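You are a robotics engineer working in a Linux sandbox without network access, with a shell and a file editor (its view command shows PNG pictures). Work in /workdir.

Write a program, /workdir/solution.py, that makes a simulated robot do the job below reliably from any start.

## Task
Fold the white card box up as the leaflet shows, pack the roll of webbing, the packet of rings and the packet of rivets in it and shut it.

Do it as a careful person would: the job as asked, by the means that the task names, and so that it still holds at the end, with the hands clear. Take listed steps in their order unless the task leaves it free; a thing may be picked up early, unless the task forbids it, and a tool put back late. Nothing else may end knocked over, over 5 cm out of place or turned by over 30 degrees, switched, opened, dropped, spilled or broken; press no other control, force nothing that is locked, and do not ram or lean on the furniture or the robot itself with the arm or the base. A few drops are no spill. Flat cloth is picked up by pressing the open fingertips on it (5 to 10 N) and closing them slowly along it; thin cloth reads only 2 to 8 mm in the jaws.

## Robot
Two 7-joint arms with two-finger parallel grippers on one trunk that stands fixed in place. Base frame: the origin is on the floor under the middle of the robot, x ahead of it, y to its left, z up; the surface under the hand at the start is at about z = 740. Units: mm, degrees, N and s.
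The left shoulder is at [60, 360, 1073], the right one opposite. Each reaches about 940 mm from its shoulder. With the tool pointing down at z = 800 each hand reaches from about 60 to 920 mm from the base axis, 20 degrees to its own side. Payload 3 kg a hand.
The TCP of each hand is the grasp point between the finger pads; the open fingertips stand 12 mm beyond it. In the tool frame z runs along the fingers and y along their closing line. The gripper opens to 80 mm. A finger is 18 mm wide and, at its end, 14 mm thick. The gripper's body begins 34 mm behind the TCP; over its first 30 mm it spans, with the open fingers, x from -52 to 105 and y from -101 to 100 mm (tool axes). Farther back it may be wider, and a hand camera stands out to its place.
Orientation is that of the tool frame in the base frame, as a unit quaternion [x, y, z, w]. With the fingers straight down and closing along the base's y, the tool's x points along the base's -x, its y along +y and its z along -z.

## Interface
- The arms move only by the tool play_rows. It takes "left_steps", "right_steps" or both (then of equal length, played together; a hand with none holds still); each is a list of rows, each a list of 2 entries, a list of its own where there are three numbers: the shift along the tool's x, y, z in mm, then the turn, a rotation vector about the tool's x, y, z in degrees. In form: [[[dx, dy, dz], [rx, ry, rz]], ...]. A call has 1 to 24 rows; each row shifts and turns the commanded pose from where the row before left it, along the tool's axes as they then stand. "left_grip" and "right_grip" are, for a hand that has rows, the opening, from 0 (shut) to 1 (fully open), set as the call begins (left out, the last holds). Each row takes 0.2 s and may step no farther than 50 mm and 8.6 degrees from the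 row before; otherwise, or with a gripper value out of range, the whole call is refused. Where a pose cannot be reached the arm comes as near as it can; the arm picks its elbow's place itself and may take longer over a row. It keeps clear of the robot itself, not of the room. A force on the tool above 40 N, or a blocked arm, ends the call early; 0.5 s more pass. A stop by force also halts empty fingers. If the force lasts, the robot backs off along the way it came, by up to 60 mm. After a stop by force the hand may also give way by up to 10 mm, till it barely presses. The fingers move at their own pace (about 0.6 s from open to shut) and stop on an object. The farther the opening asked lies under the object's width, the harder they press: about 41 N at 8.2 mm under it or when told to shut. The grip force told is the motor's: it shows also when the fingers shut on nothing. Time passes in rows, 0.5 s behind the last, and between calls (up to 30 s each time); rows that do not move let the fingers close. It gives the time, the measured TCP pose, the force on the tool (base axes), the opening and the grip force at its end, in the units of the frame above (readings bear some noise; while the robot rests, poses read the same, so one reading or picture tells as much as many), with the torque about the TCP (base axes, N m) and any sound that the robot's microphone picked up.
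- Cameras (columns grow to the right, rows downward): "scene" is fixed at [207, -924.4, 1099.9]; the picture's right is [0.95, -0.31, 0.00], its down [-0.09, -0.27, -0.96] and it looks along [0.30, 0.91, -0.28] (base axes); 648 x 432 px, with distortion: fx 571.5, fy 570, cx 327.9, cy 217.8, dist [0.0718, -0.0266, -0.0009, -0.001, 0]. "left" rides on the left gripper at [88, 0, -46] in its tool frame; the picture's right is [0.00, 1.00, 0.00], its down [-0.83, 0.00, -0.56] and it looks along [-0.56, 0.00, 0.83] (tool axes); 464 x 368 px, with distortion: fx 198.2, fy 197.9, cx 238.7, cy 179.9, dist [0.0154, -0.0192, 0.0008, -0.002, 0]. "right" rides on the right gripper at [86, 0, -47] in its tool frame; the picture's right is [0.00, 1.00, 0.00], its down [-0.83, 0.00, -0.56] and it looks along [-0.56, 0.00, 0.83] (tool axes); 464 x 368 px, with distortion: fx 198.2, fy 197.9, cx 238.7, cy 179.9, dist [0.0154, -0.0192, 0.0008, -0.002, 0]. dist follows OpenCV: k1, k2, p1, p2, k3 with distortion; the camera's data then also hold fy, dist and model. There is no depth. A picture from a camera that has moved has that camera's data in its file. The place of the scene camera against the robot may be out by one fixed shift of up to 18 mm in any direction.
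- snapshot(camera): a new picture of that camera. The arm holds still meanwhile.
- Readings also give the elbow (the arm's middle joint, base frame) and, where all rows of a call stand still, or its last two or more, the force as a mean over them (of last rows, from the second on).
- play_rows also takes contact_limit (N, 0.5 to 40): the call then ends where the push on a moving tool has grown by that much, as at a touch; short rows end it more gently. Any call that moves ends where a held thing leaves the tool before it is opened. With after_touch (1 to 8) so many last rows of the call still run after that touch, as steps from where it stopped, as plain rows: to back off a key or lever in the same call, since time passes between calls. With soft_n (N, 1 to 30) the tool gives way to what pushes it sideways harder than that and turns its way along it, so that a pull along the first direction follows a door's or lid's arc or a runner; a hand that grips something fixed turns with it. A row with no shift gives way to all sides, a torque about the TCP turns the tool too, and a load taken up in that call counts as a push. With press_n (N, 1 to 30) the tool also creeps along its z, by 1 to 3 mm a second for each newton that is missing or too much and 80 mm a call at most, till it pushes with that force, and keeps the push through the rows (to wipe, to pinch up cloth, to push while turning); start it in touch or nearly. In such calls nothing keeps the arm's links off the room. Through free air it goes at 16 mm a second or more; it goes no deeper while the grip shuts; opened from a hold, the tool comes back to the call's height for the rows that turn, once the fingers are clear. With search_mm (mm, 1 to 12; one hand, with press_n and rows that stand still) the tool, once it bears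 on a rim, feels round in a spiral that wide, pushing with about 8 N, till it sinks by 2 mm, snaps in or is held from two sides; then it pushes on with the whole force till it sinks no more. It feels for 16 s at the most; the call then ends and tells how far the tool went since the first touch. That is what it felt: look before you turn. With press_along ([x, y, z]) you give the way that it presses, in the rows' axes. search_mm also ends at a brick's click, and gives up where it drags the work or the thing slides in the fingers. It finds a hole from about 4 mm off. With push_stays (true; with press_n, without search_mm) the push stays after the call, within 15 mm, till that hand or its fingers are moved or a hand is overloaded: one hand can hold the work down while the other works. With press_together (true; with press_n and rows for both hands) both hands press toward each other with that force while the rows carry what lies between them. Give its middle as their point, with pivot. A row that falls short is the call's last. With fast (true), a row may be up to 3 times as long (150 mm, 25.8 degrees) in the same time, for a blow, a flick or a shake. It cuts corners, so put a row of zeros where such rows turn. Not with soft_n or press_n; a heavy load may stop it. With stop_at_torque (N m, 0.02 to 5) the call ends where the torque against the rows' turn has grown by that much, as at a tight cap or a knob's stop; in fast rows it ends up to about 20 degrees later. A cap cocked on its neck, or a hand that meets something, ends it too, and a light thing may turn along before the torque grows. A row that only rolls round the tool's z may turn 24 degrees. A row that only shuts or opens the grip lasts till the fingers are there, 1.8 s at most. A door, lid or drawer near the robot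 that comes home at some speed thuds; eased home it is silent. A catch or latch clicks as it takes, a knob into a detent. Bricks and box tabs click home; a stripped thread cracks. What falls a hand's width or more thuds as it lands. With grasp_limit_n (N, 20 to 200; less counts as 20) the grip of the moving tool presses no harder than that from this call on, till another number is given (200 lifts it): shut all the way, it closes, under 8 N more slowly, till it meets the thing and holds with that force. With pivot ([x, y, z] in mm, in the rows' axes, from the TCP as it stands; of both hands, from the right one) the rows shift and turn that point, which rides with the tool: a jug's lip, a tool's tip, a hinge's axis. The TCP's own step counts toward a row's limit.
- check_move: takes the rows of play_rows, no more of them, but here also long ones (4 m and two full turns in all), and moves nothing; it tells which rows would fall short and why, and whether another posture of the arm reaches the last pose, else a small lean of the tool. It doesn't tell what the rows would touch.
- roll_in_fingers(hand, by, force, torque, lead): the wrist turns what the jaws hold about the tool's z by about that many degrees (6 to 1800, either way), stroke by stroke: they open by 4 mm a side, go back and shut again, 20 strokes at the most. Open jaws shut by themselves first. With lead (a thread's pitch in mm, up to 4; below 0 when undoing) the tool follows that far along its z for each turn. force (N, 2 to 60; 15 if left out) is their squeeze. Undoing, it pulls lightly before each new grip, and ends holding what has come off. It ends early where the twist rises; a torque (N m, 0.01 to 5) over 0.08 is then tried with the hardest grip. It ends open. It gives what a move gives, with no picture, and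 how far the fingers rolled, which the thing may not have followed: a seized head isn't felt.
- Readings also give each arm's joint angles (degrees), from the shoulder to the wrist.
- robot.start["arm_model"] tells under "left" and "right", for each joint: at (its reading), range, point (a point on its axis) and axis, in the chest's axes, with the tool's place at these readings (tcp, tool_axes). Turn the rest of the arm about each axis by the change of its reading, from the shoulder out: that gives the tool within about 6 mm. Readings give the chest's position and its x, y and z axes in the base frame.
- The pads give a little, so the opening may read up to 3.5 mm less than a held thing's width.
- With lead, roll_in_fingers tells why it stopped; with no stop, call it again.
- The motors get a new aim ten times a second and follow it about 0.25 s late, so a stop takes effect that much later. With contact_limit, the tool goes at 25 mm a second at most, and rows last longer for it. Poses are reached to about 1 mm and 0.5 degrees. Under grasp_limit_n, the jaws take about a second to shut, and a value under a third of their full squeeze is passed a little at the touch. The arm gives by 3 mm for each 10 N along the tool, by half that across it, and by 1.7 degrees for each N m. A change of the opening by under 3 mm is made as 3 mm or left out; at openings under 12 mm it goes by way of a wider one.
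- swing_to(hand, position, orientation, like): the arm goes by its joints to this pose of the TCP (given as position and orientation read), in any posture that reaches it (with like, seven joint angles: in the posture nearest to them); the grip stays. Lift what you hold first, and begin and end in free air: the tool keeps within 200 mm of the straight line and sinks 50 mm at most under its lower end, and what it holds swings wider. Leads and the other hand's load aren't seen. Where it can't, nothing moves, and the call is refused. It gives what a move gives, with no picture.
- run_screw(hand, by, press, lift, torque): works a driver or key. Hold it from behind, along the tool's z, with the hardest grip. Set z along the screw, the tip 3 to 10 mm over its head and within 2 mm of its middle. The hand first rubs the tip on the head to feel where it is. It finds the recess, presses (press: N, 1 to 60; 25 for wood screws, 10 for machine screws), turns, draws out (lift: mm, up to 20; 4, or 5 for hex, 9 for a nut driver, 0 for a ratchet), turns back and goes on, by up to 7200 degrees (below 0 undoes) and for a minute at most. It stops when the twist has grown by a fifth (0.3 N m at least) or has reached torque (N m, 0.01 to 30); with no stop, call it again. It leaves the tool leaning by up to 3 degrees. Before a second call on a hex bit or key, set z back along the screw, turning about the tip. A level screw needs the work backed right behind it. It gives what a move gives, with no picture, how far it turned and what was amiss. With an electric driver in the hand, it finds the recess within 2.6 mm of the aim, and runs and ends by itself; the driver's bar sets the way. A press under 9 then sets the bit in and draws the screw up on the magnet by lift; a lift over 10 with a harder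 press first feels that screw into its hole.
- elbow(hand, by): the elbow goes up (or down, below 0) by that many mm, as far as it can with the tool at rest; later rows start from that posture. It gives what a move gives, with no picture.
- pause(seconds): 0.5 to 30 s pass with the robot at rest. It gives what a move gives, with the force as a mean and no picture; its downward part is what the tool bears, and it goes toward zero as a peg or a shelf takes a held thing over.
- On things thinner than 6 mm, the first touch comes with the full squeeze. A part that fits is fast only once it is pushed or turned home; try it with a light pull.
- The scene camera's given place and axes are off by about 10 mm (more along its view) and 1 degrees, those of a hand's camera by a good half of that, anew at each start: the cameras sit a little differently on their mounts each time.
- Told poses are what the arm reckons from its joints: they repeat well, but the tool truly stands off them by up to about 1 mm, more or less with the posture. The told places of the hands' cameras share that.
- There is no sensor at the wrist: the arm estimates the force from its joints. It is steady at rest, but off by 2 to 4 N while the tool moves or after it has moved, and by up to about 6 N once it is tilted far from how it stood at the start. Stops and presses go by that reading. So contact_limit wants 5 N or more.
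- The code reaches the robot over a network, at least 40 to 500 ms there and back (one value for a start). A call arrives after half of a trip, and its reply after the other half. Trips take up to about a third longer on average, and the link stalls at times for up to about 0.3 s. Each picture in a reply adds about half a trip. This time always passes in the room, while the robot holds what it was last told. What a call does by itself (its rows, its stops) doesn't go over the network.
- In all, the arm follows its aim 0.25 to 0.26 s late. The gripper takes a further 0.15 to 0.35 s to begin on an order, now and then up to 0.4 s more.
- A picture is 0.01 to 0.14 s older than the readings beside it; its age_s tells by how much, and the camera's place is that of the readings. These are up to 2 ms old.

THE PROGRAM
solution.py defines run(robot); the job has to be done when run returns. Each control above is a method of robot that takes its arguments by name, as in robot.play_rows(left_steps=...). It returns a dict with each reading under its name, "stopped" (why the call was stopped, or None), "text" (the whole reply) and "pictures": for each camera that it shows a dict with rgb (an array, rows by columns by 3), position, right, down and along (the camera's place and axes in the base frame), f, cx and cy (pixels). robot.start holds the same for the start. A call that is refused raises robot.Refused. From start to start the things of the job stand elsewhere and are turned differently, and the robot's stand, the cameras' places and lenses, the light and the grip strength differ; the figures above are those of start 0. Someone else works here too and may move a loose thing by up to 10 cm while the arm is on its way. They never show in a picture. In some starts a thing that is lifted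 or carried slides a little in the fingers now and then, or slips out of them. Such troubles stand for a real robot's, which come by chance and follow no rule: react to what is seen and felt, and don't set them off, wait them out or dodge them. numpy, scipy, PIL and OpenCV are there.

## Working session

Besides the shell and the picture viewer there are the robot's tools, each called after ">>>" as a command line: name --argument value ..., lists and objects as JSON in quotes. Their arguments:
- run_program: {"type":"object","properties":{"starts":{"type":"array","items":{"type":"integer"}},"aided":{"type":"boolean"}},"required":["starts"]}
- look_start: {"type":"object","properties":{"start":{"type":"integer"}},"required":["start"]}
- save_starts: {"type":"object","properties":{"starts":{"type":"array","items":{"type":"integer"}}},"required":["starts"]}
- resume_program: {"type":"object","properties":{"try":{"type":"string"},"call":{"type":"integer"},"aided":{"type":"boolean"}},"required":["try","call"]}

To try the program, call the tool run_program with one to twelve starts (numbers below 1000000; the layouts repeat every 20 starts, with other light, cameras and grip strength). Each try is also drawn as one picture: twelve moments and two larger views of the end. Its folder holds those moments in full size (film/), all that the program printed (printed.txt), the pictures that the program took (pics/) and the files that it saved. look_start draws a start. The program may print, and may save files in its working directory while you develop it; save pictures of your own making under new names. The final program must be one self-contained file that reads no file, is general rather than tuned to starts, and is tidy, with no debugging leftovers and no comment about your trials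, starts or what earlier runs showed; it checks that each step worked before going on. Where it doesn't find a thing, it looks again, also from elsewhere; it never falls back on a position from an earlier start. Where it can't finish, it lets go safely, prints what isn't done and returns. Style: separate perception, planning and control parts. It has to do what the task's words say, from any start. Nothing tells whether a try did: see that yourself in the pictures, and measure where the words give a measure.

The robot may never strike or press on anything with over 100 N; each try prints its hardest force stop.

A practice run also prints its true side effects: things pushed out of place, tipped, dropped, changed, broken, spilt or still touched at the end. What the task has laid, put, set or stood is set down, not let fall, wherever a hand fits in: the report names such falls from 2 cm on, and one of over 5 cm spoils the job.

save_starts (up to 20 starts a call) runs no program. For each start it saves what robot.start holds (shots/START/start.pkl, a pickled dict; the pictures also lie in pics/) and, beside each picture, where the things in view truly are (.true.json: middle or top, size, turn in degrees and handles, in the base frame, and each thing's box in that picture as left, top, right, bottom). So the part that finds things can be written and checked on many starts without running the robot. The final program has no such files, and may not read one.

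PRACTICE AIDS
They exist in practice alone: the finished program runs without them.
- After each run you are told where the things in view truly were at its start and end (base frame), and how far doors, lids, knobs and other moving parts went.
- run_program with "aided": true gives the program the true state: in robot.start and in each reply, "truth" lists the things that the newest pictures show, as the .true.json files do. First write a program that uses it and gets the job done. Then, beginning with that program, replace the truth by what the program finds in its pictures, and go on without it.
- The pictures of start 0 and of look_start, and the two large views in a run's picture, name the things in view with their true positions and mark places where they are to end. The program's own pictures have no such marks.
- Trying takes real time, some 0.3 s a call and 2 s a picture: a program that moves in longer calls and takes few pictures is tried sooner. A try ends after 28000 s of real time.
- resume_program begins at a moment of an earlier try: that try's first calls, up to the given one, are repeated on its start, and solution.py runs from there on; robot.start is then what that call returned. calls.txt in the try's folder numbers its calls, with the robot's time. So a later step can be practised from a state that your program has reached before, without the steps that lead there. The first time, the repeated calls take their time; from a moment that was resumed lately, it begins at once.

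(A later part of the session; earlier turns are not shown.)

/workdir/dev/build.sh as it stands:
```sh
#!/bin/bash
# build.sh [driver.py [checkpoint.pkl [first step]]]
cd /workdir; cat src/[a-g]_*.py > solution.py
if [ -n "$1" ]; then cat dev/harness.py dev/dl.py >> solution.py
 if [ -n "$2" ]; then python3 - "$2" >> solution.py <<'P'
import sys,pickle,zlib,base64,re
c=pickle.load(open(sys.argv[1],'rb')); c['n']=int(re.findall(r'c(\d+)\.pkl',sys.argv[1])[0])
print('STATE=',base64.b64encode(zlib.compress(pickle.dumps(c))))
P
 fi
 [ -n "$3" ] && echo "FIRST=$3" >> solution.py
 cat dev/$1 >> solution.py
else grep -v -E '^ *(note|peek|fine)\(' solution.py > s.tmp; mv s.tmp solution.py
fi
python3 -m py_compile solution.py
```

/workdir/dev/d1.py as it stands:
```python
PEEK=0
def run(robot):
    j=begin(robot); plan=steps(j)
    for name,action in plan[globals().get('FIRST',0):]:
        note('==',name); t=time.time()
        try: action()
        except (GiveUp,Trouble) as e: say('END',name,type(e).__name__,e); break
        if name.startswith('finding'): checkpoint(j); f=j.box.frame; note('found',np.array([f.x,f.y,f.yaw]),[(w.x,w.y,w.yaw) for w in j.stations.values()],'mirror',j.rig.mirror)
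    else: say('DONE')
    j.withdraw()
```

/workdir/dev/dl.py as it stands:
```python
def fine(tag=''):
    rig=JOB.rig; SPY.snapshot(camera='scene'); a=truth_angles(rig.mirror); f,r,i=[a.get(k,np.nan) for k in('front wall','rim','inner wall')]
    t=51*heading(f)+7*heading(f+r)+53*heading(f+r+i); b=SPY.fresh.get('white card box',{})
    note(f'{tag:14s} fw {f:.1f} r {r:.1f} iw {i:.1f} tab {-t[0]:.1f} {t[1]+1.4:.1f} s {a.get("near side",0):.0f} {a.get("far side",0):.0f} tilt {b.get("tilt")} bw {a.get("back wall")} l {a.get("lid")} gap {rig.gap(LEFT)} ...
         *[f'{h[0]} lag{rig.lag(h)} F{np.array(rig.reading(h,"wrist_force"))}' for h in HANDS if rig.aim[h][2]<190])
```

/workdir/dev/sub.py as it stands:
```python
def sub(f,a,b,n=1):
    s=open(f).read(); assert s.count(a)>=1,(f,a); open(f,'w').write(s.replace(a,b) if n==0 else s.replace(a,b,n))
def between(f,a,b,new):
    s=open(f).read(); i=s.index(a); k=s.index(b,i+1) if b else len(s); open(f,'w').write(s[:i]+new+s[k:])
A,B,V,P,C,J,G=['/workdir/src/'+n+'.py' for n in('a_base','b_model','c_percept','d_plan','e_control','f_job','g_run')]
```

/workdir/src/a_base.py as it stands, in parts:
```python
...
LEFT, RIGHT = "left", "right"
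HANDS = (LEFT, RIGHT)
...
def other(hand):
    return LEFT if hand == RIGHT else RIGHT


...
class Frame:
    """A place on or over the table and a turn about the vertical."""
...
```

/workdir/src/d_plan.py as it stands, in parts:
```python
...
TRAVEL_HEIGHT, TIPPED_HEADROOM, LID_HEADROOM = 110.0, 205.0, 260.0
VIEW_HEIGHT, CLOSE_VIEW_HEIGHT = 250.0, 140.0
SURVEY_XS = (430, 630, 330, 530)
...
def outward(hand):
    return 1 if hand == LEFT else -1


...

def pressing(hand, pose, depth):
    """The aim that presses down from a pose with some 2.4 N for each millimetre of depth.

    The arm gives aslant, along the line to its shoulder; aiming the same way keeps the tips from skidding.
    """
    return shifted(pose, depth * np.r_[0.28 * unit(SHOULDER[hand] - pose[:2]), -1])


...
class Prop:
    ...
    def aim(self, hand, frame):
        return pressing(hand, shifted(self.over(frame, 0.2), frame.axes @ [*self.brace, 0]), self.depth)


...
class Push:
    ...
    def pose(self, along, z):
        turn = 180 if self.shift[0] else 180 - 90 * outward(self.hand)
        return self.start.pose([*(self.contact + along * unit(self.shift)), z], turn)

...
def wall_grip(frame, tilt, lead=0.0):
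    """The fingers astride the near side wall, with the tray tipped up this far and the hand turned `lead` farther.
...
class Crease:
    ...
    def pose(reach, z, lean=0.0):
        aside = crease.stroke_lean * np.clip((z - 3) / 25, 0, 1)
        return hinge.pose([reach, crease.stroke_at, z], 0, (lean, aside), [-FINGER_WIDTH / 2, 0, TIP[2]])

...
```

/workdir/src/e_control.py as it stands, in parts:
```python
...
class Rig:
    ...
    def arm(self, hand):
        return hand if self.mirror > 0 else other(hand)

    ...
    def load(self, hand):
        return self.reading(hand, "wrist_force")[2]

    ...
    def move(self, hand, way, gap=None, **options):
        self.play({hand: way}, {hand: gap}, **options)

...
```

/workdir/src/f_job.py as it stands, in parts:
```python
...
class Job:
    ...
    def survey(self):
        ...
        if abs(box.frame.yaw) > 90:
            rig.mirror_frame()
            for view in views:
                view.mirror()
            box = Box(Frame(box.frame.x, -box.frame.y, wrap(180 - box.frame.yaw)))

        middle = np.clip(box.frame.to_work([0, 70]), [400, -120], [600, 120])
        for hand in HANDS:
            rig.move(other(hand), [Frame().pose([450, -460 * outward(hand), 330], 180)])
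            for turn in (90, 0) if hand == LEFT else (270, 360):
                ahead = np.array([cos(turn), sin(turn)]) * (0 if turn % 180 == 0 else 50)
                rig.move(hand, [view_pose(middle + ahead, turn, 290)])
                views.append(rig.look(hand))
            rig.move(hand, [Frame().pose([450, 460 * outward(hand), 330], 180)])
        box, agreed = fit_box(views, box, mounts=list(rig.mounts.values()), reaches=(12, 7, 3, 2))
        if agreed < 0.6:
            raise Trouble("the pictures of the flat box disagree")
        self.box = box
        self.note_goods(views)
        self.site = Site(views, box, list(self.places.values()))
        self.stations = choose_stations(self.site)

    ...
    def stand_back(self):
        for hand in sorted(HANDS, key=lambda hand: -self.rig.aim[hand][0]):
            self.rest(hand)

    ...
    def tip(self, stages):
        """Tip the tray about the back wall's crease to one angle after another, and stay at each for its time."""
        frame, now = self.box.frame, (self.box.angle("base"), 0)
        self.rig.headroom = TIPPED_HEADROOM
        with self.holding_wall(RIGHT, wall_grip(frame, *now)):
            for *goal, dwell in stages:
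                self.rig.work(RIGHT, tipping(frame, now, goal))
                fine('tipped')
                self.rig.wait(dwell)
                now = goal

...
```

>>> run_program --starts '[39,20,22,23,26,28]' --aided true

```text
start 39: the program ran to its end; ended at 1200 s after 568 calls; force stops 0; side effects: none; picture: runs/121_start39/film.png
truly, at the start (base frame, mm): white card box middle [678.0, -32.0, 741.0], turned 24.0 degrees; roll of webbing middle [613.0, -278.0, 750.0], turned 178.0 degrees; white card box inside top [677.0, -30.0, 743.0], turned 24.0 degrees; packet of rings middle [663.0, -436.0, 750.0], turned -146.0 degrees; packet of rivets middle [634.0, 392.0, 750.0], turned -47.0 degrees; white card box back wall middle [632.0, 71.0, 741.0], turned to -0.0 degrees (shut 90.0, open 0.0); white card box lid middle [589.0, 169.0, 741.0], turned to -0.0 degrees (shut 90.0, open 0.0); white card box right lid wing middle [685.0, 215.0, 741.0], turned to 0.0 degrees (shut 90.0, open 0.0); white card box right back ear middle [740.0, 118.0, 741.0], turned to 0.0 degrees (shut 90.0, open 0.0); white card box lid flap middle [548.0, 262.0, 741.0], turned to -0.0 degrees (shut 90.0, open 0.0); white card box left lid wing middle [490.0, 128.0, 741.0], turned to 0.0 degrees (shut 90.0, open 0.0); white card box left back ear middle [526.0, 23.0, 741.0], turned to 0.0 degrees (shut 90.0, open 0.0); white card box right side middle [785.0, 15.0, 741.0], turned to 0.0 degrees (shut 90.0, open 0.0); white card box left side middle [571.0, -79.0, 741.0], turned to 0.0 degrees (shut 90.0, open 0.0); white card box front wall middle [723.0, -135.0, 741.0], turned to -0.0 degrees (shut 90.0, open 0.0); white card box right front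 ear middle [830.0, -87.0, 741.0], turned to -0.0 degrees (shut 90.0, open 0.0)
truly, at the end (base frame, mm): white card box middle [655.0, -74.0, 741.0], turned -10.0 degrees; roll of webbing middle [613.0, -74.0, 753.0], turned 138.0 degrees; white card box inside top [655.0, -72.0, 743.0], turned -10.0 degrees; packet of rings middle [663.0, -21.0, 753.0], turned 170.0 degrees; packet of rivets middle [689.0, -102.0, 753.0], turned -11.0 degrees; white card box left front ear middle [579.0, -145.0, 767.0], turned to 89.6 degrees (shut 90.0, open 0.0); white card box wall top middle [640.0, -156.0, 793.0], turned to 82.2 degrees (shut 90.0, open 0.0); white card box front wall middle [640.0, -159.0, 767.0], turned to 89.5 degrees (shut 90.0, open 0.0); white card box inner wall middle [641.0, -152.0, 768.0], turned to 96.9 degrees (shut 90.0, open 0.0); white card box lid flap middle [642.0, -148.0, 773.0], turned to 87.7 degrees (shut 90.0, open 0.0); white card box left side middle [565.0, -58.0, 767.0], turned to 89.9 degrees (shut 90.0, open 0.0); white card box left lid wing middle [572.0, -55.0, 774.0], turned to 94.6 degrees (shut 90.0, open 0.0); white card box lid middle [656.0, -67.0, 793.0], turned to 91.9 degrees (shut 90.0, open 0.0); white card box left back ear middle [607.0, 19.0, 767.0], turned to 89.5 degrees (shut 90.0, open 0.0); white card box right lid wing middle [742.0, -85.0, 774.0], turned to 87.9 degrees (shut 90.0, open 0.0); white card box right side middle [745.0, -90.0, 767.0], turned to 89.5 degrees (shut 90.0, open 0.0)
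truly, parts that move: white card box back wall turns from 90 (shut) to 0 (open) degrees: -0 at the start, -0.2 to 90.5 on the way, 87.5 at the end; white card box lid turns from 90 (shut) to 0 (open) degrees: -0 at the start, -0.7 to 92.1 on the way, 91.9 at the end; white card box right lid wing turns from 90 (shut) to 0 (open) degrees: 0 at the start, 0 to 165.5 on the way, 87.9 at the end; white card box right back ear turns from 90 (shut) to 0 (open) degrees: 0 at the start, -51.2 to 164 on the way, 89.4 at the end; white card box lid flap turns from 90 (shut) to 0 (open) degrees: -0 at the start, -0 to 143.4 on the way, 87.7 at the end; white card box left lid wing turns from 90 (shut) to 0 (open) degrees: 0 at the start, 0 to 169.4 on the way, 94.6 at the end; white card box left back ear turns from 90 (shut) to 0 (open) degrees: 0 at the start, -49.3 to 164.5 on the way, 89.5 at the end; white card box right side turns from 90 (shut) to 0 (open) degrees: 0 at the start, 0 to 152.6 on the way, 89.5 at the end
DONE

start 20: the program ran to its end; ended at 1234 s after 576 calls; force stops 0; side effects: none; picture: runs/121_start20/film.png
truly, at the start (base frame, mm): white card box middle [493.0, -49.0, 741.0], turned 0.0 degrees; roll of webbing middle [401.0, -391.0, 750.0], turned 9.0 degrees; white card box inside top [493.0, -48.0, 743.0], turned 0.0 degrees; packet of rings middle [683.0, -334.0, 750.0], turned 109.0 degrees; packet of rivets middle [546.0, 404.0, 750.0], turned -165.0 degrees; white card box back wall middle [493.0, 63.0, 741.0], turned to -0.0 degrees (shut 90.0, open 0.0); white card box lid middle [493.0, 170.0, 741.0], turned to 0.0 degrees (shut 90.0, open 0.0); white card box left back ear middle [376.0, 63.0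, 741.0], turned to 0.0 degrees (shut 90.0, open 0.0); white card box inner wall middle [492.0, -219.0, 741.0], turned to -0.0 degrees (shut 90.0, open 0.0); white card box right back ear middle [610.0, 62.0, 741.0], turned to 0.0 degrees (shut 90.0, open 0.0); white card box left lid wing middle [386.0, 173.0, 741.0], turned to 0.0 degrees (shut 90.0, open 0.0); white card box right lid wing middle [600.0, 173.0, 741.0], turned to 0.0 degrees (shut 90.0, open 0.0); white card box wall top middle [492.0, -191.0, 741.0], turned to -0.0 degrees (shut 90.0, open 0.0); white card box left side middle [376.0, -49.0, 741.0], turned to 0.0 degrees (shut 90.0, open 0.0); white card box right side middle [610.0, -50.0, 741.0], turned to 0.0 degrees (shut 90.0, open 0.0); white card box front wall middle [493.0, -162.0, 741.0], turned to -0.0 degrees (shut 90.0, open 0.0)
truly, at the end (base frame, mm): white card box middle [504.0, -105.0, 741.0], turned -10.0 degrees; roll of webbing middle [463.0, -107.0, 753.0], turned -32.0 degrees; white card box inside top [504.0, -103.0, 743.0], turned -10.0 degrees; packet of rings middle [513.0, -53.0, 753.0], turned -10.0 degrees; packet of rivets middle [537.0, -135.0, 753.0], turned 171.0 degrees; white card box wall top middle [489.0, -187.0, 793.0], turned to 80.0 degrees (shut 90.0, open 0.0); white card box front wall middle [489.0, -191.0, 767.0], turned to 89.5 degrees (shut 90.0, open 0.0); white card box inner wall middle [490.0, -184.0, 769.0], turned to 99.1 degrees (shut 90.0, open 0.0); white card box lid middle [504.0, -100.0, 789.0], turned to 92.1 degrees (shut 90.0, open 0.0); white card box right lid wing middle [590.0, -118.0, 769.0], turned to 88.0 degrees (shut 90.0, open 0.0); white card box right side middle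 [594.0, -121.0, 767.0], turned to 89.5 degrees (shut 90.0, open 0.0); white card box left side middle [414.0, -89.0, 767.0], turned to 90.2 degrees (shut 90.0, open 0.0); suitcase wheel middle [550.0, -645.0, 746.0], turned -90.0 degrees; axle pin middle [460.0, -670.0, 766.0], turned -90.0 degrees; suitcase wheel middle [645.0, -645.0, 746.0], turned -90.0 degrees; white card box right back ear middle [580.0, -34.0, 767.0], turned to 89.7 degrees (shut 90.0, open 0.0)
truly, parts that move: white card box back wall turns from 90 (shut) to 0 (open) degrees: -0 at the start, -0.3 to 90.5 on the way, 90.2 at the end; white card box lid turns from 90 (shut) to 0 (open) degrees: 0 at the start, -0.7 to 92.1 on the way, 92.1 at the end; white card box left back ear turns from 90 (shut) to 0 (open) degrees: 0 at the start, -48 to 164.1 on the way, 89.7 at the end; white card box inner wall turns from 90 (shut) to 0 (open) degrees: -0 at the start, -0 to 128.7 on the way, 99.1 at the end; white card box right back ear turns from 90 (shut) to 0 (open) degrees: 0 at the start, -53.1 to 165.8 on the way, 89.7 at the end; white card box left lid wing turns from 90 (shut) to 0 (open) degrees: 0 at the start, 0 to 169.2 on the way, 95.1 at the end; white card box right lid wing turns from 90 (shut) to 0 (open) degrees: 0 at the start, 0 to 164.4 on the way, 88 at the end; white card box wall top turns from 90 (shut) to 0 (open) degrees: -0 at the start, -0.4 to 81.3 on the way, 80 at the end
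[271] STOP ['succeeds', 'tip', 'work'] right hand out of reach, approached as far as the arm can: row 17 (row 17: the arm would meet the other arm; short by 5.0 mm and 2.0 degrees
packing the roll of webbing: the fingers came down on something beside the roll of webbing
DONE

start 22: the program ran to its end; ended at 640 s after 303 calls; force stops 0; side effects: none; picture: runs/121_start22/film.png
truly, at the start (base frame, mm): white card box middle [535.0, -139.0, 741.0], turned 12.0 degrees; roll of webbing middle [731.0, -374.0, 750.0], turned 117.0 degrees; white card box inside top [535.0, -137.0, 743.0], turned 12.0 degrees; packet of rings middle [555.0, -487.0, 750.0], turned -157.0 degrees; packet of rivets middle [637.0, 241.0, 750.0], turned -74.0 degrees; white card box inner wall middle [569.0, -305.0, 741.0], turned to -0.0 degrees (shut 90.0, open 0.0); white card box left front ear middle [443.0, -273.0, 741.0], turned to -0.0 degrees (shut 90.0, open 0.0); white card box wall top middle [564.0, -277.0, 741.0], turned to -0.0 degrees (shut 90.0, open 0.0); white card box right back ear middle [627.0, -6.0, 741.0], turned to 0.0 degrees (shut 90.0, open 0.0); white card box back wall middle [513.0, -29.0, 741.0], turned to -0.0 degrees (shut 90.0, open 0.0); white card box right lid wing middle [595.0, 101.0, 741.0], turned to 0.0 degrees (shut 90.0, open 0.0); white card box lid middle [491.0, 76.0, 741.0], turned to 0.0 degrees (shut 90.0, open 0.0); white card box front wall middle [558.0, -249.0, 741.0], turned to -0.0 degrees (shut 90.0, open 0.0); suitcase wheel middle [550.0, -745.0, 746.0], turned -90.0 degrees; white card box right side middle [650.0, -115.0, 741.0], turned to 0.0 degrees (shut 90.0, open 0.0); axle pin middle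 [460.0, -770.0, 766.0], turned -90.0 degrees
truly, at the end (base frame, mm): white card box middle [481.0, -96.0, 741.0], turned -10.0 degrees; roll of webbing middle [731.0, -374.0, 750.0], turned 117.0 degrees; white card box inside top [481.0, -94.0, 743.0], turned -10.0 degrees; packet of rings middle [555.0, -487.0, 750.0], turned -157.0 degrees; white card box left back ear middle [434.0, -2.0, 767.0], turned to 88.0 degrees (shut 90.0, open 0.0); white card box left side middle [391.0, -80.0, 767.0], turned to 90.0 degrees (shut 90.0, open 0.0); white card box left lid wing middle [412.0, 128.0, 803.0], turned to 0.2 degrees (shut 90.0, open 0.0); white card box back wall middle [500.0, 12.0, 753.0], turned to 27.1 degrees (shut 90.0, open 0.0); white card box lid middle [517.0, 106.0, 801.0], turned to -0.7 degrees (shut 90.0, open 0.0); white card box right back ear middle [558.0, -23.0, 767.0], turned to 87.2 degrees (shut 90.0, open 0.0); white card box lid flap middle [533.0, 197.0, 847.0], turned to 0.0 degrees (shut 90.0, open 0.0); white card box left front ear middle [405.0, -167.0, 767.0], turned to 89.6 degrees (shut 90.0, open 0.0); white card box wall top middle [466.0, -178.0, 793.0], turned to 83.9 degrees (shut 90.0, open 0.0); white card box inner wall middle [467.0, -174.0, 768.0], turned to 95.3 degrees (shut 90.0, open 0.0); white card box front wall middle [465.0, -181.0, 767.0], turned to 89.5 degrees (shut 90.0, open 0.0); white card box right side middle [571.0, -112.0, 767.0], turned to 89.0 degrees (shut 90.0, open 0.0)
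truly, parts that move: white card box inner wall turns from 90 (shut) to 0 (open) degrees: -0 at the start, -0 to 127.8 on the way, 95.3 at the end; white card box left front ear turns from 90 (shut) to 0 (open) degrees: -0 at the start, -46.2 to 165.7 on the way, 89.6 at the end; white card box wall top turns from 90 (shut) to 0 (open) degrees: -0 at the start, -0.5 to 84.8 on the way, 83.9 at the end; white card box right back ear turns from 90 (shut) to 0 (open) degrees: 0 at the start, -52.9 to 163.4 on the way, 87.2 at the end; white card box back wall turns from 90 (shut) to 0 (open) degrees: -0 at the start, -0.2 to 72.5 on the way, 27.1 at the end; white card box right lid wing turns from 90 (shut) to 0 (open) degrees: 0 at the start, 0 to 0.2 on the way, 0.2 at the end; white card box lid turns from 90 (shut) to 0 (open) degrees: 0 at the start, -0.7 to 0.3 on the way, -0.7 at the end; white card box front wall turns from 90 (shut) to 0 (open) degrees: -0 at the start, -0.1 to 90.6 on the way, 89.5 at the end
 '__exit__', 'holding_wall'] right hand out of reach, approached as far as the arm can: row 1 (row 1: the arm would meet the other arm; short by 15.0 mm and 0.0 degrees)
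raising the back wall: right hand out of reach, approached as far as the arm can: row 1 (row 1: the arm would meet the other arm; short by 15.0 mm and 0.0 degrees)
[298] STOP ['stand_back', 'rest', 'travel'] right hand out of reach, approached as far as the arm can: row 1 (row 1: the arm would meet the other arm; short by 26.0 mm and 0.0 degrees)
raising the back wall: right hand out of reach, approached as far as the arm can: row 1 (row 1: the arm would meet the other arm; short by 26.0 mm and 0.0 degrees)
[299] STOP ['stand_back', 'rest', 'travel'] right hand out of reach, approached as far as the arm can: row 1 (row 1: the arm would meet the other arm; short by 27.0 mm and 0.0 degrees)
raising the back wall: right hand out of reach, approached as far as the arm can: row 1 (row 1: the arm would meet the other arm; short by 27.0 mm and 0.0 degrees)
[300] STOP ['stand_back', 'rest', 'travel'] right hand out of reach, approached as far as the arm can: row 1 (row 1: the arm would meet the other arm; short by 27.0 mm and 0.0 degrees)
raising the back wall: right hand out of reach, approached as far as the arm can: row 1 (row 1: the arm would meet the other arm; short by 27.0 mm and 0.0 degrees)
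END raising the back wall GiveUp no success in raising the back wall
[301] STOP ['stand_back', 'rest', 'travel'] right hand out of reach, approached as far as the arm can: row 1 (row 1: the arm would meet the other arm; short by 27.0 mm and 0.0 degrees)
drawing the hands back: right hand out of reach, approached as far as the arm can: row 1 (row 1: the arm would meet the other arm; short by 27.0 mm and 0.0 degrees)
[302] STOP ['stand_back', 'rest', 'travel'] right hand out of reach, approached as far as the arm can: row 1 (row 1: the arm would meet the other arm; short by 27.0 mm and 0.0 degrees)
drawing the hands back: right hand out of reach, approached as far as the arm can: row 1 (row 1: the arm would meet the other arm; short by 27.0 mm and 0.0 degrees)
[303] STOP ['stand_back', 'rest', 'travel'] right hand out of reach, approached as far as the arm can: row 1 (row 1: the arm would meet the other arm; short by 27.0 mm and 0.0 degrees)
drawing the hands back: right hand out of reach, approached as far as the arm can: row 1 (row 1: the arm would meet the other arm; short by 27.0 mm and 0.0 degrees)

start 23: the program ran to its end; ended at 1161 s after 525 calls; force stops 0; side effects: none; picture: runs/121_start23/film.png
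truly, at the start (base frame, mm): white card box middle [465.0, -39.0, 741.0], turned 13.0 degrees; roll of webbing middle [454.0, -477.0, 750.0], turned -52.0 degrees; white card box inside top [465.0, -37.0, 743.0], turned 13.0 degrees; packet of rings middle [567.0, -290.0, 750.0], turned -40.0 degrees; packet of rivets middle [556.0, 406.0, 750.0], turned -83.0 degrees; white card box inner wall middle [503.0, -204.0, 741.0], turned to -0.0 degrees (shut 90.0, open 0.0); white card box wall top middle [497.0, -177.0, 741.0], turned to -0.0 degrees (shut 90.0, open 0.0); white card box front wall middle [491.0, -149.0, 741.0], turned to -0.0 degrees (shut 90.0, open 0.0); white card box right front ear middle [605.0, -123.0, 741.0], turned to -0.0 degrees (shut 90.0, open 0.0); white card box left front ear middle [377.0, -175.0, 741.0], turned to -0.0 degrees (shut 90.0, open 0.0); leaflet middle [851.0, 2.0, 873.0], turned -75.0 degrees; white card box right back ear middle [555.0, 96.0, 741.0], turned to 0.0 degrees (shut 90.0, open 0.0); white card box right lid wing middle [520.0, 202.0, 741.0], turned to 0.0 degrees (shut 90.0, open 0.0); white card box right side middle [580.0, -13.0, 741.0], turned to 0.0 degrees (shut 90.0, open 0.0); white card box back wall middle [440.0, 70.0, 741.0], turned to -0.0 degrees (shut 90.0, open 0.0); white card box left side middle [351.0, -65.0, 741.0], turned to 0.0 degrees (shut 90.0, open 0.0)
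truly, at the end (base frame, mm): white card box middle [509.0, -110.0, 741.0], turned -10.0 degrees; roll of webbing middle [467.0, -110.0, 753.0], turned -92.0 degrees; white card box inside top [509.0, -108.0, 743.0], turned -10.0 degrees; packet of rings middle [519.0, -57.0, 753.0], turned -10.0 degrees; packet of rivets middle [544.0, -139.0, 753.0], turned -11.0 degrees; white card box wall top middle [494.0, -192.0, 793.0], turned to 83.7 degrees (shut 90.0, open 0.0); white card box front wall middle [493.0, -195.0, 767.0], turned to 89.5 degrees (shut 90.0, open 0.0); white card box inner wall middle [494.0, -188.0, 768.0], turned to 95.5 degrees (shut 90.0, open 0.0); white card box lid flap middle [495.0, -184.0, 772.0], turned to 87.4 degrees (shut 90.0, open 0.0); white card box lid middle [510.0, -103.0, 793.0], turned to 92.2 degrees (shut 90.0, open 0.0); white card box right lid wing middle [596.0, -122.0, 773.0], turned to 88.1 degrees (shut 90.0, open 0.0); white card box right side middle [599.0, -126.0, 767.0], turned to 89.5 degrees (shut 90.0, open 0.0); white card box left lid wing middle [423.0, -90.0, 773.0], turned to 88.1 degrees (shut 90.0, open 0.0); white card box left side middle [419.0, -93.0, 767.0], turned to 90.3 degrees (shut 90.0, open 0.0); suitcase wheel middle [550.0, -645.0, 746.0], turned -90.0 degrees; axle pin middle [460.0, -670.0, 766.0], turned -90.0 degrees
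truly, parts that move: white card box inner wall turns from 90 (shut) to 0 (open) degrees: -0 at the start, -0 to 133.6 on the way, 95.5 at the end; white card box wall top turns from 90 (shut) to 0 (open) degrees: -0 at the start, -0.4 to 85.8 on the way, 83.7 at the end; white card box front wall turns from 90 (shut) to 0 (open) degrees: -0 at the start, -0.1 to 90.5 on the way, 89.5 at the end; white card box right front ear turns from 90 (shut) to 0 (open) degrees: -0 at the start, -47.1 to 164.4 on the way, 89.6 at the end; white card box left front ear turns from 90 (shut) to 0 (open) degrees: -0 at the start, -47 to 165.1 on the way, 89.6 at the end; white card box right back ear turns from 90 (shut) to 0 (open) degrees: 0 at the start, -53.3 to 161.4 on the way, 89.4 at the end; white card box right lid wing turns from 90 (shut) to 0 (open) degrees: 0 at the start, 0 to 166.7 on the way, 88.1 at the end; white card box right side turns from 90 (shut) to 0 (open) degrees: 0 at the start, 0 to 153.2 on the way, 89.5 at the end
[216] STOP ['roll_front', 'latch', 'work'] stopped in row 3 (right hand): the held thing left the tool; the commanded pose is now the measured one
packing the packet of rings: the fingers missed the packet of rings
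DONE

start 26: the program ran to its end; ended at 1218 s after 599 calls; force stops 1, the hardest at 40 N; side effects: none; picture: runs/121_start26/film.png
truly, at the start (base frame, mm): white card box middle [396.0, -14.0, 741.0], turned -25.0 degrees; roll of webbing middle [352.0, -341.0, 750.0], turned -60.0 degrees; white card box inside top [396.0, -12.0, 743.0], turned -25.0 degrees; packet of rings middle [508.0, -335.0, 750.0], turned -51.0 degrees; packet of rivets middle [310.0, 304.0, 750.0], turned -151.0 degrees; leaflet middle [738.0, 109.0, 873.0], turned -86.0 degrees; white card box right lid wing middle [587.0, 142.0, 741.0], turned to 0.0 degrees (shut 90.0, open 0.0); white card box right back ear middle [549.0, 37.0, 741.0], turned to 0.0 degrees (shut 90.0, open 0.0); white card box lid middle [489.0, 184.0, 741.0], turned to 0.0 degrees (shut 90.0, open 0.0); white card box lid flap middle [533.0, 277.0, 741.0], turned to 0.0 degrees (shut 90.0, open 0.0); white card box back wall middle [444.0, 88.0, 741.0], turned to -0.0 degrees (shut 90.0, open 0.0); suitcase wheel middle [545.0, -645.0, 746.0], turned -90.0 degrees; suitcase wheel middle [450.0, -645.0, 746.0], turned -90.0 degrees; white card box right front ear middle [453.0, -165.0, 741.0], turned to -0.0 degrees (shut 90.0, open 0.0); white card box right side middle [501.0, -64.0, 741.0], turned to 0.0 degrees (shut 90.0, open 0.0); white card box left lid wing middle [394.0, 233.0, 741.0], turned to 0.0 degrees (shut 90.0, open 0.0)
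truly, at the end (base frame, mm): white card box middle [435.0, -105.0, 741.0], turned -10.0 degrees; roll of webbing middle [395.0, -108.0, 753.0], turned -101.0 degrees; white card box inside top [435.0, -104.0, 743.0], turned -10.0 degrees; packet of rings middle [446.0, -56.0, 753.0], turned -10.0 degrees; packet of rivets middle [468.0, -134.0, 753.0], turned 170.0 degrees; white card box wall top middle [420.0, -188.0, 793.0], turned to 78.6 degrees (shut 90.0, open 0.0); white card box front wall middle [420.0, -191.0, 767.0], turned to 89.6 degrees (shut 90.0, open 0.0); white card box inner wall middle [421.0, -184.0, 769.0], turned to 100.4 degrees (shut 90.0, open 0.0); white card box lid flap middle [422.0, -179.0, 772.0], turned to 87.5 degrees (shut 90.0, open 0.0); white card box left front ear middle [359.0, -177.0, 767.0], turned to 89.6 degrees (shut 90.0, open 0.0); white card box right lid wing middle [522.0, -117.0, 773.0], turned to 87.9 degrees (shut 90.0, open 0.0); white card box right side middle [525.0, -122.0, 767.0], turned to 89.5 degrees (shut 90.0, open 0.0); white card box lid middle [436.0, -98.0, 793.0], turned to 92.2 degrees (shut 90.0, open 0.0); white card box left lid wing middle [352.0, -87.0, 773.0], turned to 95.1 degrees (shut 90.0, open 0.0); suitcase wheel middle [450.0, -645.0, 746.0], turned -90.0 degrees; white card box left side middle [345.0, -89.0, 767.0], turned to 90.0 degrees (shut 90.0, open 0.0)
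truly, parts that move: white card box right lid wing turns from 90 (shut) to 0 (open) degrees: 0 at the start, 0 to 166.1 on the way, 87.9 at the end; white card box right back ear turns from 90 (shut) to 0 (open) degrees: 0 at the start, -53.7 to 162.8 on the way, 89.4 at the end; white card box lid turns from 90 (shut) to 0 (open) degrees: 0 at the start, -0.8 to 92.2 on the way, 92.2 at the end; white card box lid flap turns from 90 (shut) to 0 (open) degrees: 0 at the start, 0 to 145.9 on the way, 87.5 at the end; white card box back wall turns from 90 (shut) to 0 (open) degrees: -0 at the start, -0.3 to 90.5 on the way, 87.5 at the end; white card box right front ear turns from 90 (shut) to 0 (open) degrees: -0 at the start, -46.8 to 165 on the way, 89.6 at the end; white card box right side turns from 90 (shut) to 0 (open) degrees: 0 at the start, 0 to 153.3 on the way, 89.5 at the end; white card box left lid wing turns from 90 (shut) to 0 (open) degrees: 0 at the start, 0 to 170.7 on the way, 95.1 at the end
[264] STOP ['roll_front', 'latch', 'work'] stopped in row 3 (left hand): the force on the tool passed its limit at 40 N (the readings are from after the stop); the commanded pose is n
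DONE

start 28: the program ran to its end; ended at 630 s after 305 calls; force stops 1, the hardest at 40 N; side effects: none; picture: runs/121_start28/film.png
truly, at the start (base frame, mm): white card box middle [527.0, 5.0, 741.0], turned -19.0 degrees; roll of webbing middle [697.0, -321.0, 750.0], turned -58.0 degrees; white card box inside top [528.0, 7.0, 743.0], turned -19.0 degrees; packet of rings middle [611.0, -428.0, 750.0], turned -79.0 degrees; packet of rivets middle [595.0, 432.0, 750.0], turned 56.0 degrees; white card box lid middle [599.0, 212.0, 741.0], turned to 0.0 degrees (shut 90.0, open 0.0); white card box lid flap middle [633.0, 309.0, 741.0], turned to 0.0 degrees (shut 90.0, open 0.0); white card box right lid wing middle [701.0, 180.0, 741.0], turned to 0.0 degrees (shut 90.0, open 0.0); white card box back wall middle [564.0, 111.0, 741.0], turned to -0.0 degrees (shut 90.0, open 0.0); white card box left lid wing middle [500.0, 251.0, 741.0], turned to 0.0 degrees (shut 90.0, open 0.0); white card box inner wall middle [472.0, -155.0, 741.0], turned to -0.0 degrees (shut 90.0, open 0.0); white card box wall top middle [481.0, -128.0, 741.0], turned to -0.0 degrees (shut 90.0, open 0.0); white card box right back ear middle [675.0, 72.0, 741.0], turned to 0.0 degrees (shut 90.0, open 0.0); white card box right front ear middle [601.0, -139.0, 741.0], turned to -0.0 degrees (shut 90.0, open 0.0); white card box front wall middle [490.0, -101.0, 741.0], turned to -0.0 degrees (shut 90.0, open 0.0); white card box left back ear middle [454.0, 149.0, 741.0], turned to 0.0 degrees (shut 90.0, open 0.0)
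truly, at the end (base frame, mm): white card box middle [506.0, -112.0, 741.0], turned -10.0 degrees; roll of webbing middle [709.0, -410.0, 750.0], turned -59.0 degrees; white card box inside top [506.0, -110.0, 743.0], turned -10.0 degrees; packet of rings middle [611.0, -428.0, 750.0], turned -79.0 degrees; white card box left back ear middle [459.0, -18.0, 767.0], turned to 87.8 degrees (shut 90.0, open 0.0); white card box left lid wing middle [438.0, 112.0, 804.0], turned to 0.2 degrees (shut 90.0, open 0.0); white card box left side middle [416.0, -95.0, 767.0], turned to 90.0 degrees (shut 90.0, open 0.0); white card box back wall middle [525.0, -4.0, 753.0], turned to 27.5 degrees (shut 90.0, open 0.0); white card box lid middle [543.0, 89.0, 802.0], turned to -0.5 degrees (shut 90.0, open 0.0); white card box right back ear middle [583.0, -40.0, 767.0], turned to 86.9 degrees (shut 90.0, open 0.0); white card box left front ear middle [429.0, -183.0, 767.0], turned to 89.6 degrees (shut 90.0, open 0.0); white card box wall top middle [490.0, -194.0, 793.0], turned to 86.6 degrees (shut 90.0, open 0.0); white card box lid flap middle [559.0, 179.0, 849.0], turned to 0.0 degrees (shut 90.0, open 0.0); white card box inner wall middle [491.0, -190.0, 768.0], turned to 92.5 degrees (shut 90.0, open 0.0); white card box front wall middle [490.0, -197.0, 767.0], turned to 89.4 degrees (shut 90.0, open 0.0); white card box right side middle [596.0, -128.0, 767.0], turned to 89.1 degrees (shut 90.0, open 0.0)
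truly, parts that move: white card box lid turns from 90 (shut) to 0 (open) degrees: 0 at the start, -0.5 to 0.2 on the way, -0.5 at the end; white card box lid flap turns from 90 (shut) to 0 (open) degrees: 0 at the start, 0 to 0 on the way, 0 at the end; white card box right lid wing turns from 90 (shut) to 0 (open) degrees: 0 at the start, 0 to 0.3 on the way, 0.3 at the end; white card box back wall turns from 90 (shut) to 0 (open) degrees: -0 at the start, -0.1 to 73.2 on the way, 27.5 at the end; white card box left lid wing turns from 90 (shut) to 0 (open) degrees: 0 at the start, 0 to 0.2 on the way, 0.2 at the end; white card box inner wall turns from 90 (shut) to 0 (open) degrees: -0 at the start, -0 to 129.1 on the way, 92.5 at the end; white card box wall top turns from 90 (shut) to 0 (open) degrees: -0 at the start, -0.4 to 87.8 on the way, 86.6 at the end; white card box right back ear turns from 90 (shut) to 0 (open) degrees: 0 at the start, -52.4 to 162.5 on the way, 86.9 at the end
 '__exit__', 'holding_wall'] right hand out of reach, approached as far as the arm can: row 1 (row 1: the arm would meet the other arm; short by 15.0 mm and 0.0 degrees)
raising the back wall: right hand out of reach, approached as far as the arm can: row 1 (row 1: the arm would meet the other arm; short by 15.0 mm and 0.0 degrees)
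[300] STOP ['stand_back', 'rest', 'travel'] right hand out of reach, approached as far as the arm can: row 1 (row 1: the arm would meet the other arm; short by 25.0 mm and 0.0 degrees)
raising the back wall: right hand out of reach, approached as far as the arm can: row 1 (row 1: the arm would meet the other arm; short by 25.0 mm and 0.0 degrees)
[301] STOP ['stand_back', 'rest', 'travel'] right hand out of reach, approached as far as the arm can: row 1 (row 1: the arm would meet the other arm; short by 27.0 mm and 0.0 degrees)
raising the back wall: right hand out of reach, approached as far as the arm can: row 1 (row 1: the arm would meet the other arm; short by 27.0 mm and 0.0 degrees)
[302] STOP ['stand_back', 'rest', 'travel'] right hand out of reach, approached as far as the arm can: row 1 (row 1: the arm would meet the other arm; short by 27.0 mm and 0.0 degrees)
raising the back wall: right hand out of reach, approached as far as the arm can: row 1 (row 1: the arm would meet the other arm; short by 27.0 mm and 0.0 degrees)
END raising the back wall GiveUp no success in raising the back wall
[303] STOP ['stand_back', 'rest', 'travel'] right hand out of reach, approached as far as the arm can: row 1 (row 1: the arm would meet the other arm; short by 27.0 mm and 0.0 degrees)
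drawing the hands back: right hand out of reach, approached as far as the arm can: row 1 (row 1: the arm would meet the other arm; short by 27.0 mm and 0.0 degrees)
[304] STOP ['stand_back', 'rest', 'travel'] right hand out of reach, approached as far as the arm can: row 1 (row 1: the arm would meet the other arm; short by 27.0 mm and 0.0 degrees)
drawing the hands back: right hand out of reach, approached as far as the arm can: row 1 (row 1: the arm would meet the other arm; short by 27.0 mm and 0.0 degrees)
[305] STOP ['stand_back', 'rest', 'travel'] right hand out of reach, approached as far as the arm can: row 1 (row 1: the arm would meet the other arm; short by 27.0 mm and 0.0 degrees)
drawing the hands back: right hand out of reach, approached as far as the arm can: row 1 (row 1: the arm would meet the other arm; short by 27.0 mm and 0.0 degrees)
```

```bash
cd /workdir && for s in 22 28 20 39 23 26; do echo "== $s"; grep -E "tip/work|holding_wall" runs/121_start$s/trace.txt | head -7| cut -c1-200; done; grep -h -E "tipped" runs/121_start2[036]/log.txt runs/121_start39/log.txt | sed -E 's/fw .* s [0-9]+ [0-9]+ //' | cut -c1-140; python3 -c "
import pickle;print(pickle.load(open('shots/0/start.pkl','rb'))['arm_model']['right']['range'])"
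```

```text
== 22
86 play_rows __enter__/holding_wall | l p[480 360 212] q[  0 -11   0 151   0  40   0] e[ 81 360 659] | r p[ 444 -130   39] q[ 22  21   7 145 -10  14 -64] e[ 232 -280  599]
92 play_rows __exit__/holding_wall | l p[480 360 212] q[  0 -11   0 151   0  40   0] e[ 81 360 659] | r p[409 -89  84] q[ 32  12   5 148  -4  20 -40] e[ 180 -276  625]
276 play_rows __enter__/holding_wall | l p[480 360 212] q[ -2 -11   2 151   1  40  -1] e[ 81 357 659] | r p[404 -89  40] q[ 26  20  10 147 -14  14 -31] e[ 221 -267  602]
282 play_rows __exit__/holding_wall | l p[480 360 212] q[ -2 -11   2 151   1  40  -1] e[ 81 357 659] | r p[389 -90  84] q[ 23  11  15 151  -9  18 -34] e[ 178 -287  629]
288 play_rows __enter__/holding_wall | l p[480 360 212] q[ -2 -11   2 151   1  40  -1] e[ 81 357 659] | r p[ 380 -142   40] q[ 27  16  12 157  34   2 -76] e[ 201 -269  613]
291 play_rows tip/work | l p[480 360 212] q[ -2 -11   2 151   1  40  -1] e[ 81 357 659] | r p[391 -76 129] q[ 72  20 -25 126 -12  68 -25] e[ 147 -200  604]
292 play_rows tip/work | l p[480 360 212] q[ -2 -11   2 151   1  40  -1] e[ 81 357 659] | r p[404   0 148] q[ 74  49 -23  86 -13 110 -28] e[168 -91 484]
== 28
72 play_rows __enter__/holding_wall | l p[480 360 212] q[ -1 -11   2 151   0  40   0] e[ 81 358 659] | r p[448  37  40] q[ 29  32  15 124 -19  26 -10] e[ 256 -228  558]
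79 play_rows __exit__/holding_wall | l p[480 360 212] q[ -1 -11   2 151   0  40   0] e[ 81 358 659] | r p[409 -89  85] q[ 11  13  24 148 -15  21 -32] e[ 197 -299  623]
148 play_rows __enter__/holding_wall | l p[480 360 212] q[  0 -11   0 151   0  40   0] e[ 81 360 659] | r p[405 -88  40] q[ 26  20  10 147 -15  14 -30] e[ 221 -267  602]
154 play_rows __exit__/holding_wall | l p[480 360 212] q[  0 -11   0 151   0  40   0] e[ 81 360 659] | r p[449 -89  85] q[ 19  16  14 142 -10  22 -38] e[ 208 -287  615]
278 play_rows __enter__/holding_wall | l p[480 360 212] q[ -2 -11   3 151   0  40   0] e[ 81 357 659] | r p[449 -89  40] q[ 22  23  10 141 -14  17 -35] e[ 239 -271  591]
284 play_rows __exit__/holding_wall | l p[480 360 212] q[ -2 -11   3 151   0  40   0] e[ 81 357 659] | r p[ 414 -104   84] q[ 20  12  14 149 -10  20 -37] e[ 188 -292  626]
290 play_rows __enter__/holding_wall | l p[480 360 212] q[ -2 -11   3 151   0  40   0] e[ 81 357 659] | r p[ 404 -156   39] q[ 24  17  10 155  31   4 -77] e[ 210 -276  611]
== 20
80 play_rows __enter__/holding_wall | l p[480 360 212] q[ -3 -11   3 151   1  40  -1] e[ 81 357 659] | r p[404 -48  40] q[ 27  23  12 142 -18  16 -34] e[ 227 -255  593]
86 play_rows __exit__/holding_wall | l p[480 360 212] q[ -3 -11   3 151   1  40  -1] e[ 81 357 659] | r p[384 -90  85] q[ 22  10  16 152  -9  19 -34] e[ 176 -289  630]
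267 play_rows __enter__/holding_wall | l p[480 360 212] q[ -3 -11   3 151   1  40   0] e[ 81 357 659] | r p[ 373 -140   39] q[ 28  16  12 157  36   2 -77] e[ 199 -267  614]
270 play_rows tip/work | l p[480 360 212] q[ -3 -11   3 151   1  40   0] e[ 81 357 659] | r p[385 -75 129] q[ 75  20 -27 127 -11  68 -25] e[ 142 -198  605]
271 play_rows tip/work | l p[480 360 212] q[ -3 -11   3 151   1  40   0] e[ 81 357 659] | r p[398   0 149] q[ 76  48 -24  87 -12 110 -28] e[162 -90 486]
272 play_rows tip/work | l p[480 360 212] q[ -3 -11   3 151   1  40   0] e[ 81 357 659] | r p[405  41 143] q[ 91  87 -63  56   8 133 -57] e[130 -42 313]
275 play_rows tip/work | l p[480 360 212] q[ -3 -11   3 151   1  40   0] e[ 81 357 659] | r p[386 -66 131] q[117  64 -72 117  27  86 -58] e[ -5 -62 449]
== 39
85 play_rows __enter__/holding_wall | l p[480 360 212] q[  0 -11   0 151   0  40   0] e[ 81 359 659] | r p[603 -71  40] q[ 14  39  14 111 -16  32 -78] e[ 307 -277  530]
92 play_rows __exit__/holding_wall | l p[480 360 212] q[  0 -11   0 151   0  40   0] e[ 81 359 659] | r p[492 -97  85] q[ 20  19  10 136  -8  25 -48] e[ 225 -284  605]
162 play_rows __enter__/holding_wall | l p[480 360 212] q[  3 -11  -3 151  -1  40   1] e[ 81 364 659] | r p[489 -95  40] q[ 19  26  11 135 -14  20 -42] e[ 257 -277  580]
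168 play_rows __exit__/holding_wall | l p[480 360 212] q[  3 -11  -3 151  -1  40   1] e[ 81 364 659] | r p[ 499 -124   85] q[ 14  19  13 137 -10  25 -45] e[ 227 -299  607]
289 play_rows __enter__/holding_wall | l p[480 360 212] q[ -2 -11   2 151   1  40   0] e[ 81 358 659] | r p[ 496 -122   40] q[ 18  25   9 136 -11  19 -43] e[ 255 -282  583]
295 play_rows __exit__/holding_wall | l p[480 360 212] q[ -2 -11   2 151   1  40   0] e[ 81 358 659] | r p[ 513 -157   84] q[ 11  18  12 138  -9  24 -54] e[ 230 -310  607]
301 play_rows __enter__/holding_wall | l p[480 360 212] q[ -2 -11   2 151   1  40   0] e[ 81 358 659] | r p[ 508 -210   40] q[ 13  23   6 142  18  13 -84] e[ 251 -307  592]
== 23
69 play_rows __enter__/holding_wall | l p[480 360 212] q[  0 -11   0 151   0  40   0] e[ 81 360 659] | r p[377 -60  39] q[ 31  20  10 147 -14  13 -50] e[ 212 -253  602]
75 play_rows __exit__/holding_wall | l p[480 360 212] q[  0 -11   0 151   0  40   0] e[ 81 360 659] | r p[388 -97  84] q[ 27  10  11 152  -5  18 -43] e[ 172 -286  631]
258 play_rows __enter__/holding_wall | l p[480 360 212] q[ -2 -11   2 151   0  40   0] e[ 81 357 659] | r p[ 380 -149   40] q[ 28  16  11 157  39   3 -86] e[ 200 -269  614]
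261 play_rows tip/work | l p[480 360 212] q[ -2 -11   2 151   0  40   0] e[ 81 357 659] | r p[386 -83 129] q[ 77  18 -28 130 -14  66 -28] e[ 137 -204  610]
262 play_rows tip/work | l p[480 360 212] q[ -2 -11   2 151   0  40   0] e[ 81 357 659] | r p[396  32 143] q[ 77  65 -24  67 -19 127 -36] e[162 -57 399]
265 play_rows tip/work | l p[480 360 212] q[ -2 -11   2 151   0  40   0] e[ 81 357 659] | r p[387 -74 135] q[ 78  25 -27 121 -15  77 -27] e[ 139 -172  588]
266 play_rows tip/work | l p[480 360 212] q[ -2 -11   2 151   0  40   0] e[ 81 357 659] | r p[386 -88 129] q[ 77  22 -28 127 -15  71 -27] e[ 139 -190  600]
== 26
109 play_rows __enter__/holding_wall | l p[480 360 212] q[  0 -11   0 151   0  40   0] e[ 81 359 659] | r p[315  27  40] q[ 35  24  18 142 -24  18  10] e[ 209 -226  591]
115 play_rows __exit__/holding_wall | l p[480 360 212] q[  0 -11   0 151   0  40   0] e[ 81 359 659] | r p[289 -89  85] q[ 12   3  36 164  -8  14 -25] e[ 131 -295  645]
184 play_rows __enter__/holding_wall | l p[480 360 212] q[  1 -11  -1 151   0  40   0] e[ 81 361 659] | r p[285 -86  40] q[ 38  13   8 162 -18   6 -16] e[ 173 -258  622]
190 play_rows __exit__/holding_wall | l p[481 360 212] q[  1 -11  -1 151   0  40   0] e[ 81 361 659] | r p[334 -97  85] q[ 22   6  20 159  -7  16 -36] e[ 149 -293  640]
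321 play_rows __enter__/holding_wall | l p[480 360 212] q[ -1 -11   1 151   0  40  -1] e[ 81 359 659] | r p[ 329 -150   40] q[ 27  14  20 161  57   0 -96] e[ 184 -265  620]
324 play_rows tip/work | l p[480 360 212] q[ -1 -11   1 151   0  40  -1] e[ 81 359 659] | r p[333 -84 128] q[ 87  14 -33 136 -13  65 -24] e[ 113 -217  622]
325 play_rows tip/work | l p[480 360 212] q[ -1 -11   1 151   0  40  -1] e[ 81 359 659] | r p[343  31 144] q[ 84  60 -26  76 -14 125 -32] e[127 -54 426]
[273] tipped         tilt 88 bw 87.8 l -0.1 gap 69.6 2.6 g 28.2 clicks 2 r lag[-0.6  1.3  3.2] F[ 3.8 -0.3 11.5]
[277] tipped         tilt 42 bw 42.2 l None gap 69.6 2.6 g 27.9 clicks 2 r lag[ 0.9 -0.3  1.6] F[ 0.7 -2.2  4.2]
[280] tipped         tilt 90 bw 90.5 l -0.1 gap 69.6 2.6 g 28.1 clicks 2 r lag[0.1 0.2 2.2] F[ 5.3  0.3 10. ]
[284] tipped         tilt 43 bw 43.2 l None gap 69.6 2.6 g 28.1 clicks 2 r lag[ 0.3 -2.   0.8] F[ 2.8 -2.3 -2.3]
[443] tipped         tilt 0 bw 36.4 l -0.7 gap 0.0 2.6 g 28.3 clicks 2 r lag[-0.4  0.4  1.2] F[ 0.8 -1.8  8.5]
[263] tipped         tilt 91 bw 86.7 l 4.0 gap 70.1 2.5 g 39.0 clicks 2 r lag[0.3 0.2 2.5] F[-3.1  0.3  2. ]
[267] tipped         tilt 47 bw 47.8 l None gap 70.1 2.5 g 39.1 clicks 2 r lag[ 0.5 -0.3  6.6] F[-3.6 -4.3 15.3]
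[270] tipped         tilt 97 bw 89.5 l 7.0 gap 70.1 2.5 g 38.6 clicks 2 r lag[ 0.5 -1.2  2.2] F[-2.3  0.2  2.3]
[274] tipped         tilt 49 bw 49.6 l None gap 70.1 2.5 g 38.8 clicks 2 r lag[ 0.3 -2.3  6.2] F[-2.  -4.3 10.6]
[407] tipped         tilt 0 bw 35.9 l -0.7 gap 0.0 2.5 g 39.6 clicks 2 r lag[-0.2 -0.5  0.8] F[-3.  -1.8  1. ]
[326] tipped         tilt 84 bw 83.8 l -0.0 gap 69.9 2.6 g 21.9 clicks 2 r lag[-0.6 -0.5  3.6] F[ 4.8 -1.5  3.1]
[330] tipped         tilt 42 bw 41.5 l None gap 69.9 3.0 g 21.8 clicks 2 r lag[-0.1 -0.4  2.1] F[ 2.5  0.3 -3.5]
[333] tipped         tilt 91 bw 89.0 l 1.8 gap 69.9 3.0 g 21.4 clicks 2 r lag[-0.5 -1.9  2.4] F[ 3.5 -2.4 -2.1]
[337] tipped         tilt 44 bw 43.3 l None gap 69.9 3.0 g 21.6 clicks 2 r lag[-0.6 -2.5  3.3] F[ 2.2 -0.8 -3.1]
[494] tipped         tilt 0 bw 35.4 l -0.8 gap 0.0 2.6 g 22.2 clicks 2 r lag[1.1 0.6 2.1] F[0.1 3.1 7.2]
[306] tipped         tilt 87 bw 86.1 l 0.9 gap 70.1 2.6 g 25.1 clicks 2 r lag[-0.4 -0.4  2.8] F[2.7 1.3 3.7]
[310] tipped         tilt 45 bw 44.7 l None gap 70.1 2.6 g 25.4 clicks 2 r lag[-0.2 -0.4  3.7] F[-0.3  1.4  7.7]
[313] tipped         tilt 94 bw 89.8 l 3.8 gap 70.1 2.6 g 25.2 clicks 2 r lag[-0.8 -1.1  2.1] F[3.7 0.9 1.5]
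[317] tipped         tilt 46 bw 46.3 l None gap 70.1 2.6 g 25.0 clicks 2 r lag[ 0.1 -2.2  3.2] F[3.2 2.6 3.9]
[473] tipped         tilt 0 bw 36.1 l -0.7 gap 0.0 2.6 g 24.8 clicks 2 r lag[-0.2 -0.2  0.9] F[-0.9  2.   0.9]
[[-164.0, 164.0], [-99.0, 99.0], [-164.0, 164.0], [6.0, 174.0], [-164.0, 164.0], [-33.0, 179.0], [-209.0, 119.0]]
```

```bash
cd /workdir/dev && python3 - <<'E'
from sub import *
sub(P,'''def pressing(hand''','''def away_pose(hand):
    """High up and far enough out to leave the whole table to the other arm."""
    return Frame().pose([450, 460 * outward(hand), AWAY_HEIGHT], 180)


def pressing(hand''')
sub(P,"VIEW_HEIGHT, CLOSE_VIEW_HEIGHT = 250.0, 140.0","VIEW_HEIGHT, CLOSE_VIEW_HEIGHT, AWAY_HEIGHT = 250.0, 140.0, 330.0")
sub(J,"rig.move(other(hand), [Frame().pose([450, -460 * outward(hand), 330], 180)])","rig.move(other(hand), [away_pose(other(hand))])")
sub(J,"rig.move(hand, [Frame().pose([450, 460 * outward(hand), 330], 180)])","rig.move(hand, [away_pose(hand)])")
sub(J,'''        for hand in sorted(HANDS, key=lambda hand: -self.rig.aim[hand][0]):
''','''        """The hand that is at work and farthest out goes first."""
        for hand in sorted(HANDS, key=lambda hand: (self.rig.aim[hand][2] > AWAY_HEIGHT, -self.rig.aim[hand][0])):
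''')
sub(J,'''wall_grip(frame, *now)):
''','''wall_grip(frame, *now)):
            self.rig.move(LEFT, [away_pose(LEFT)])
''')
E
cd ..; bash dev/build.sh d1.py
```

```text
(no output)
```

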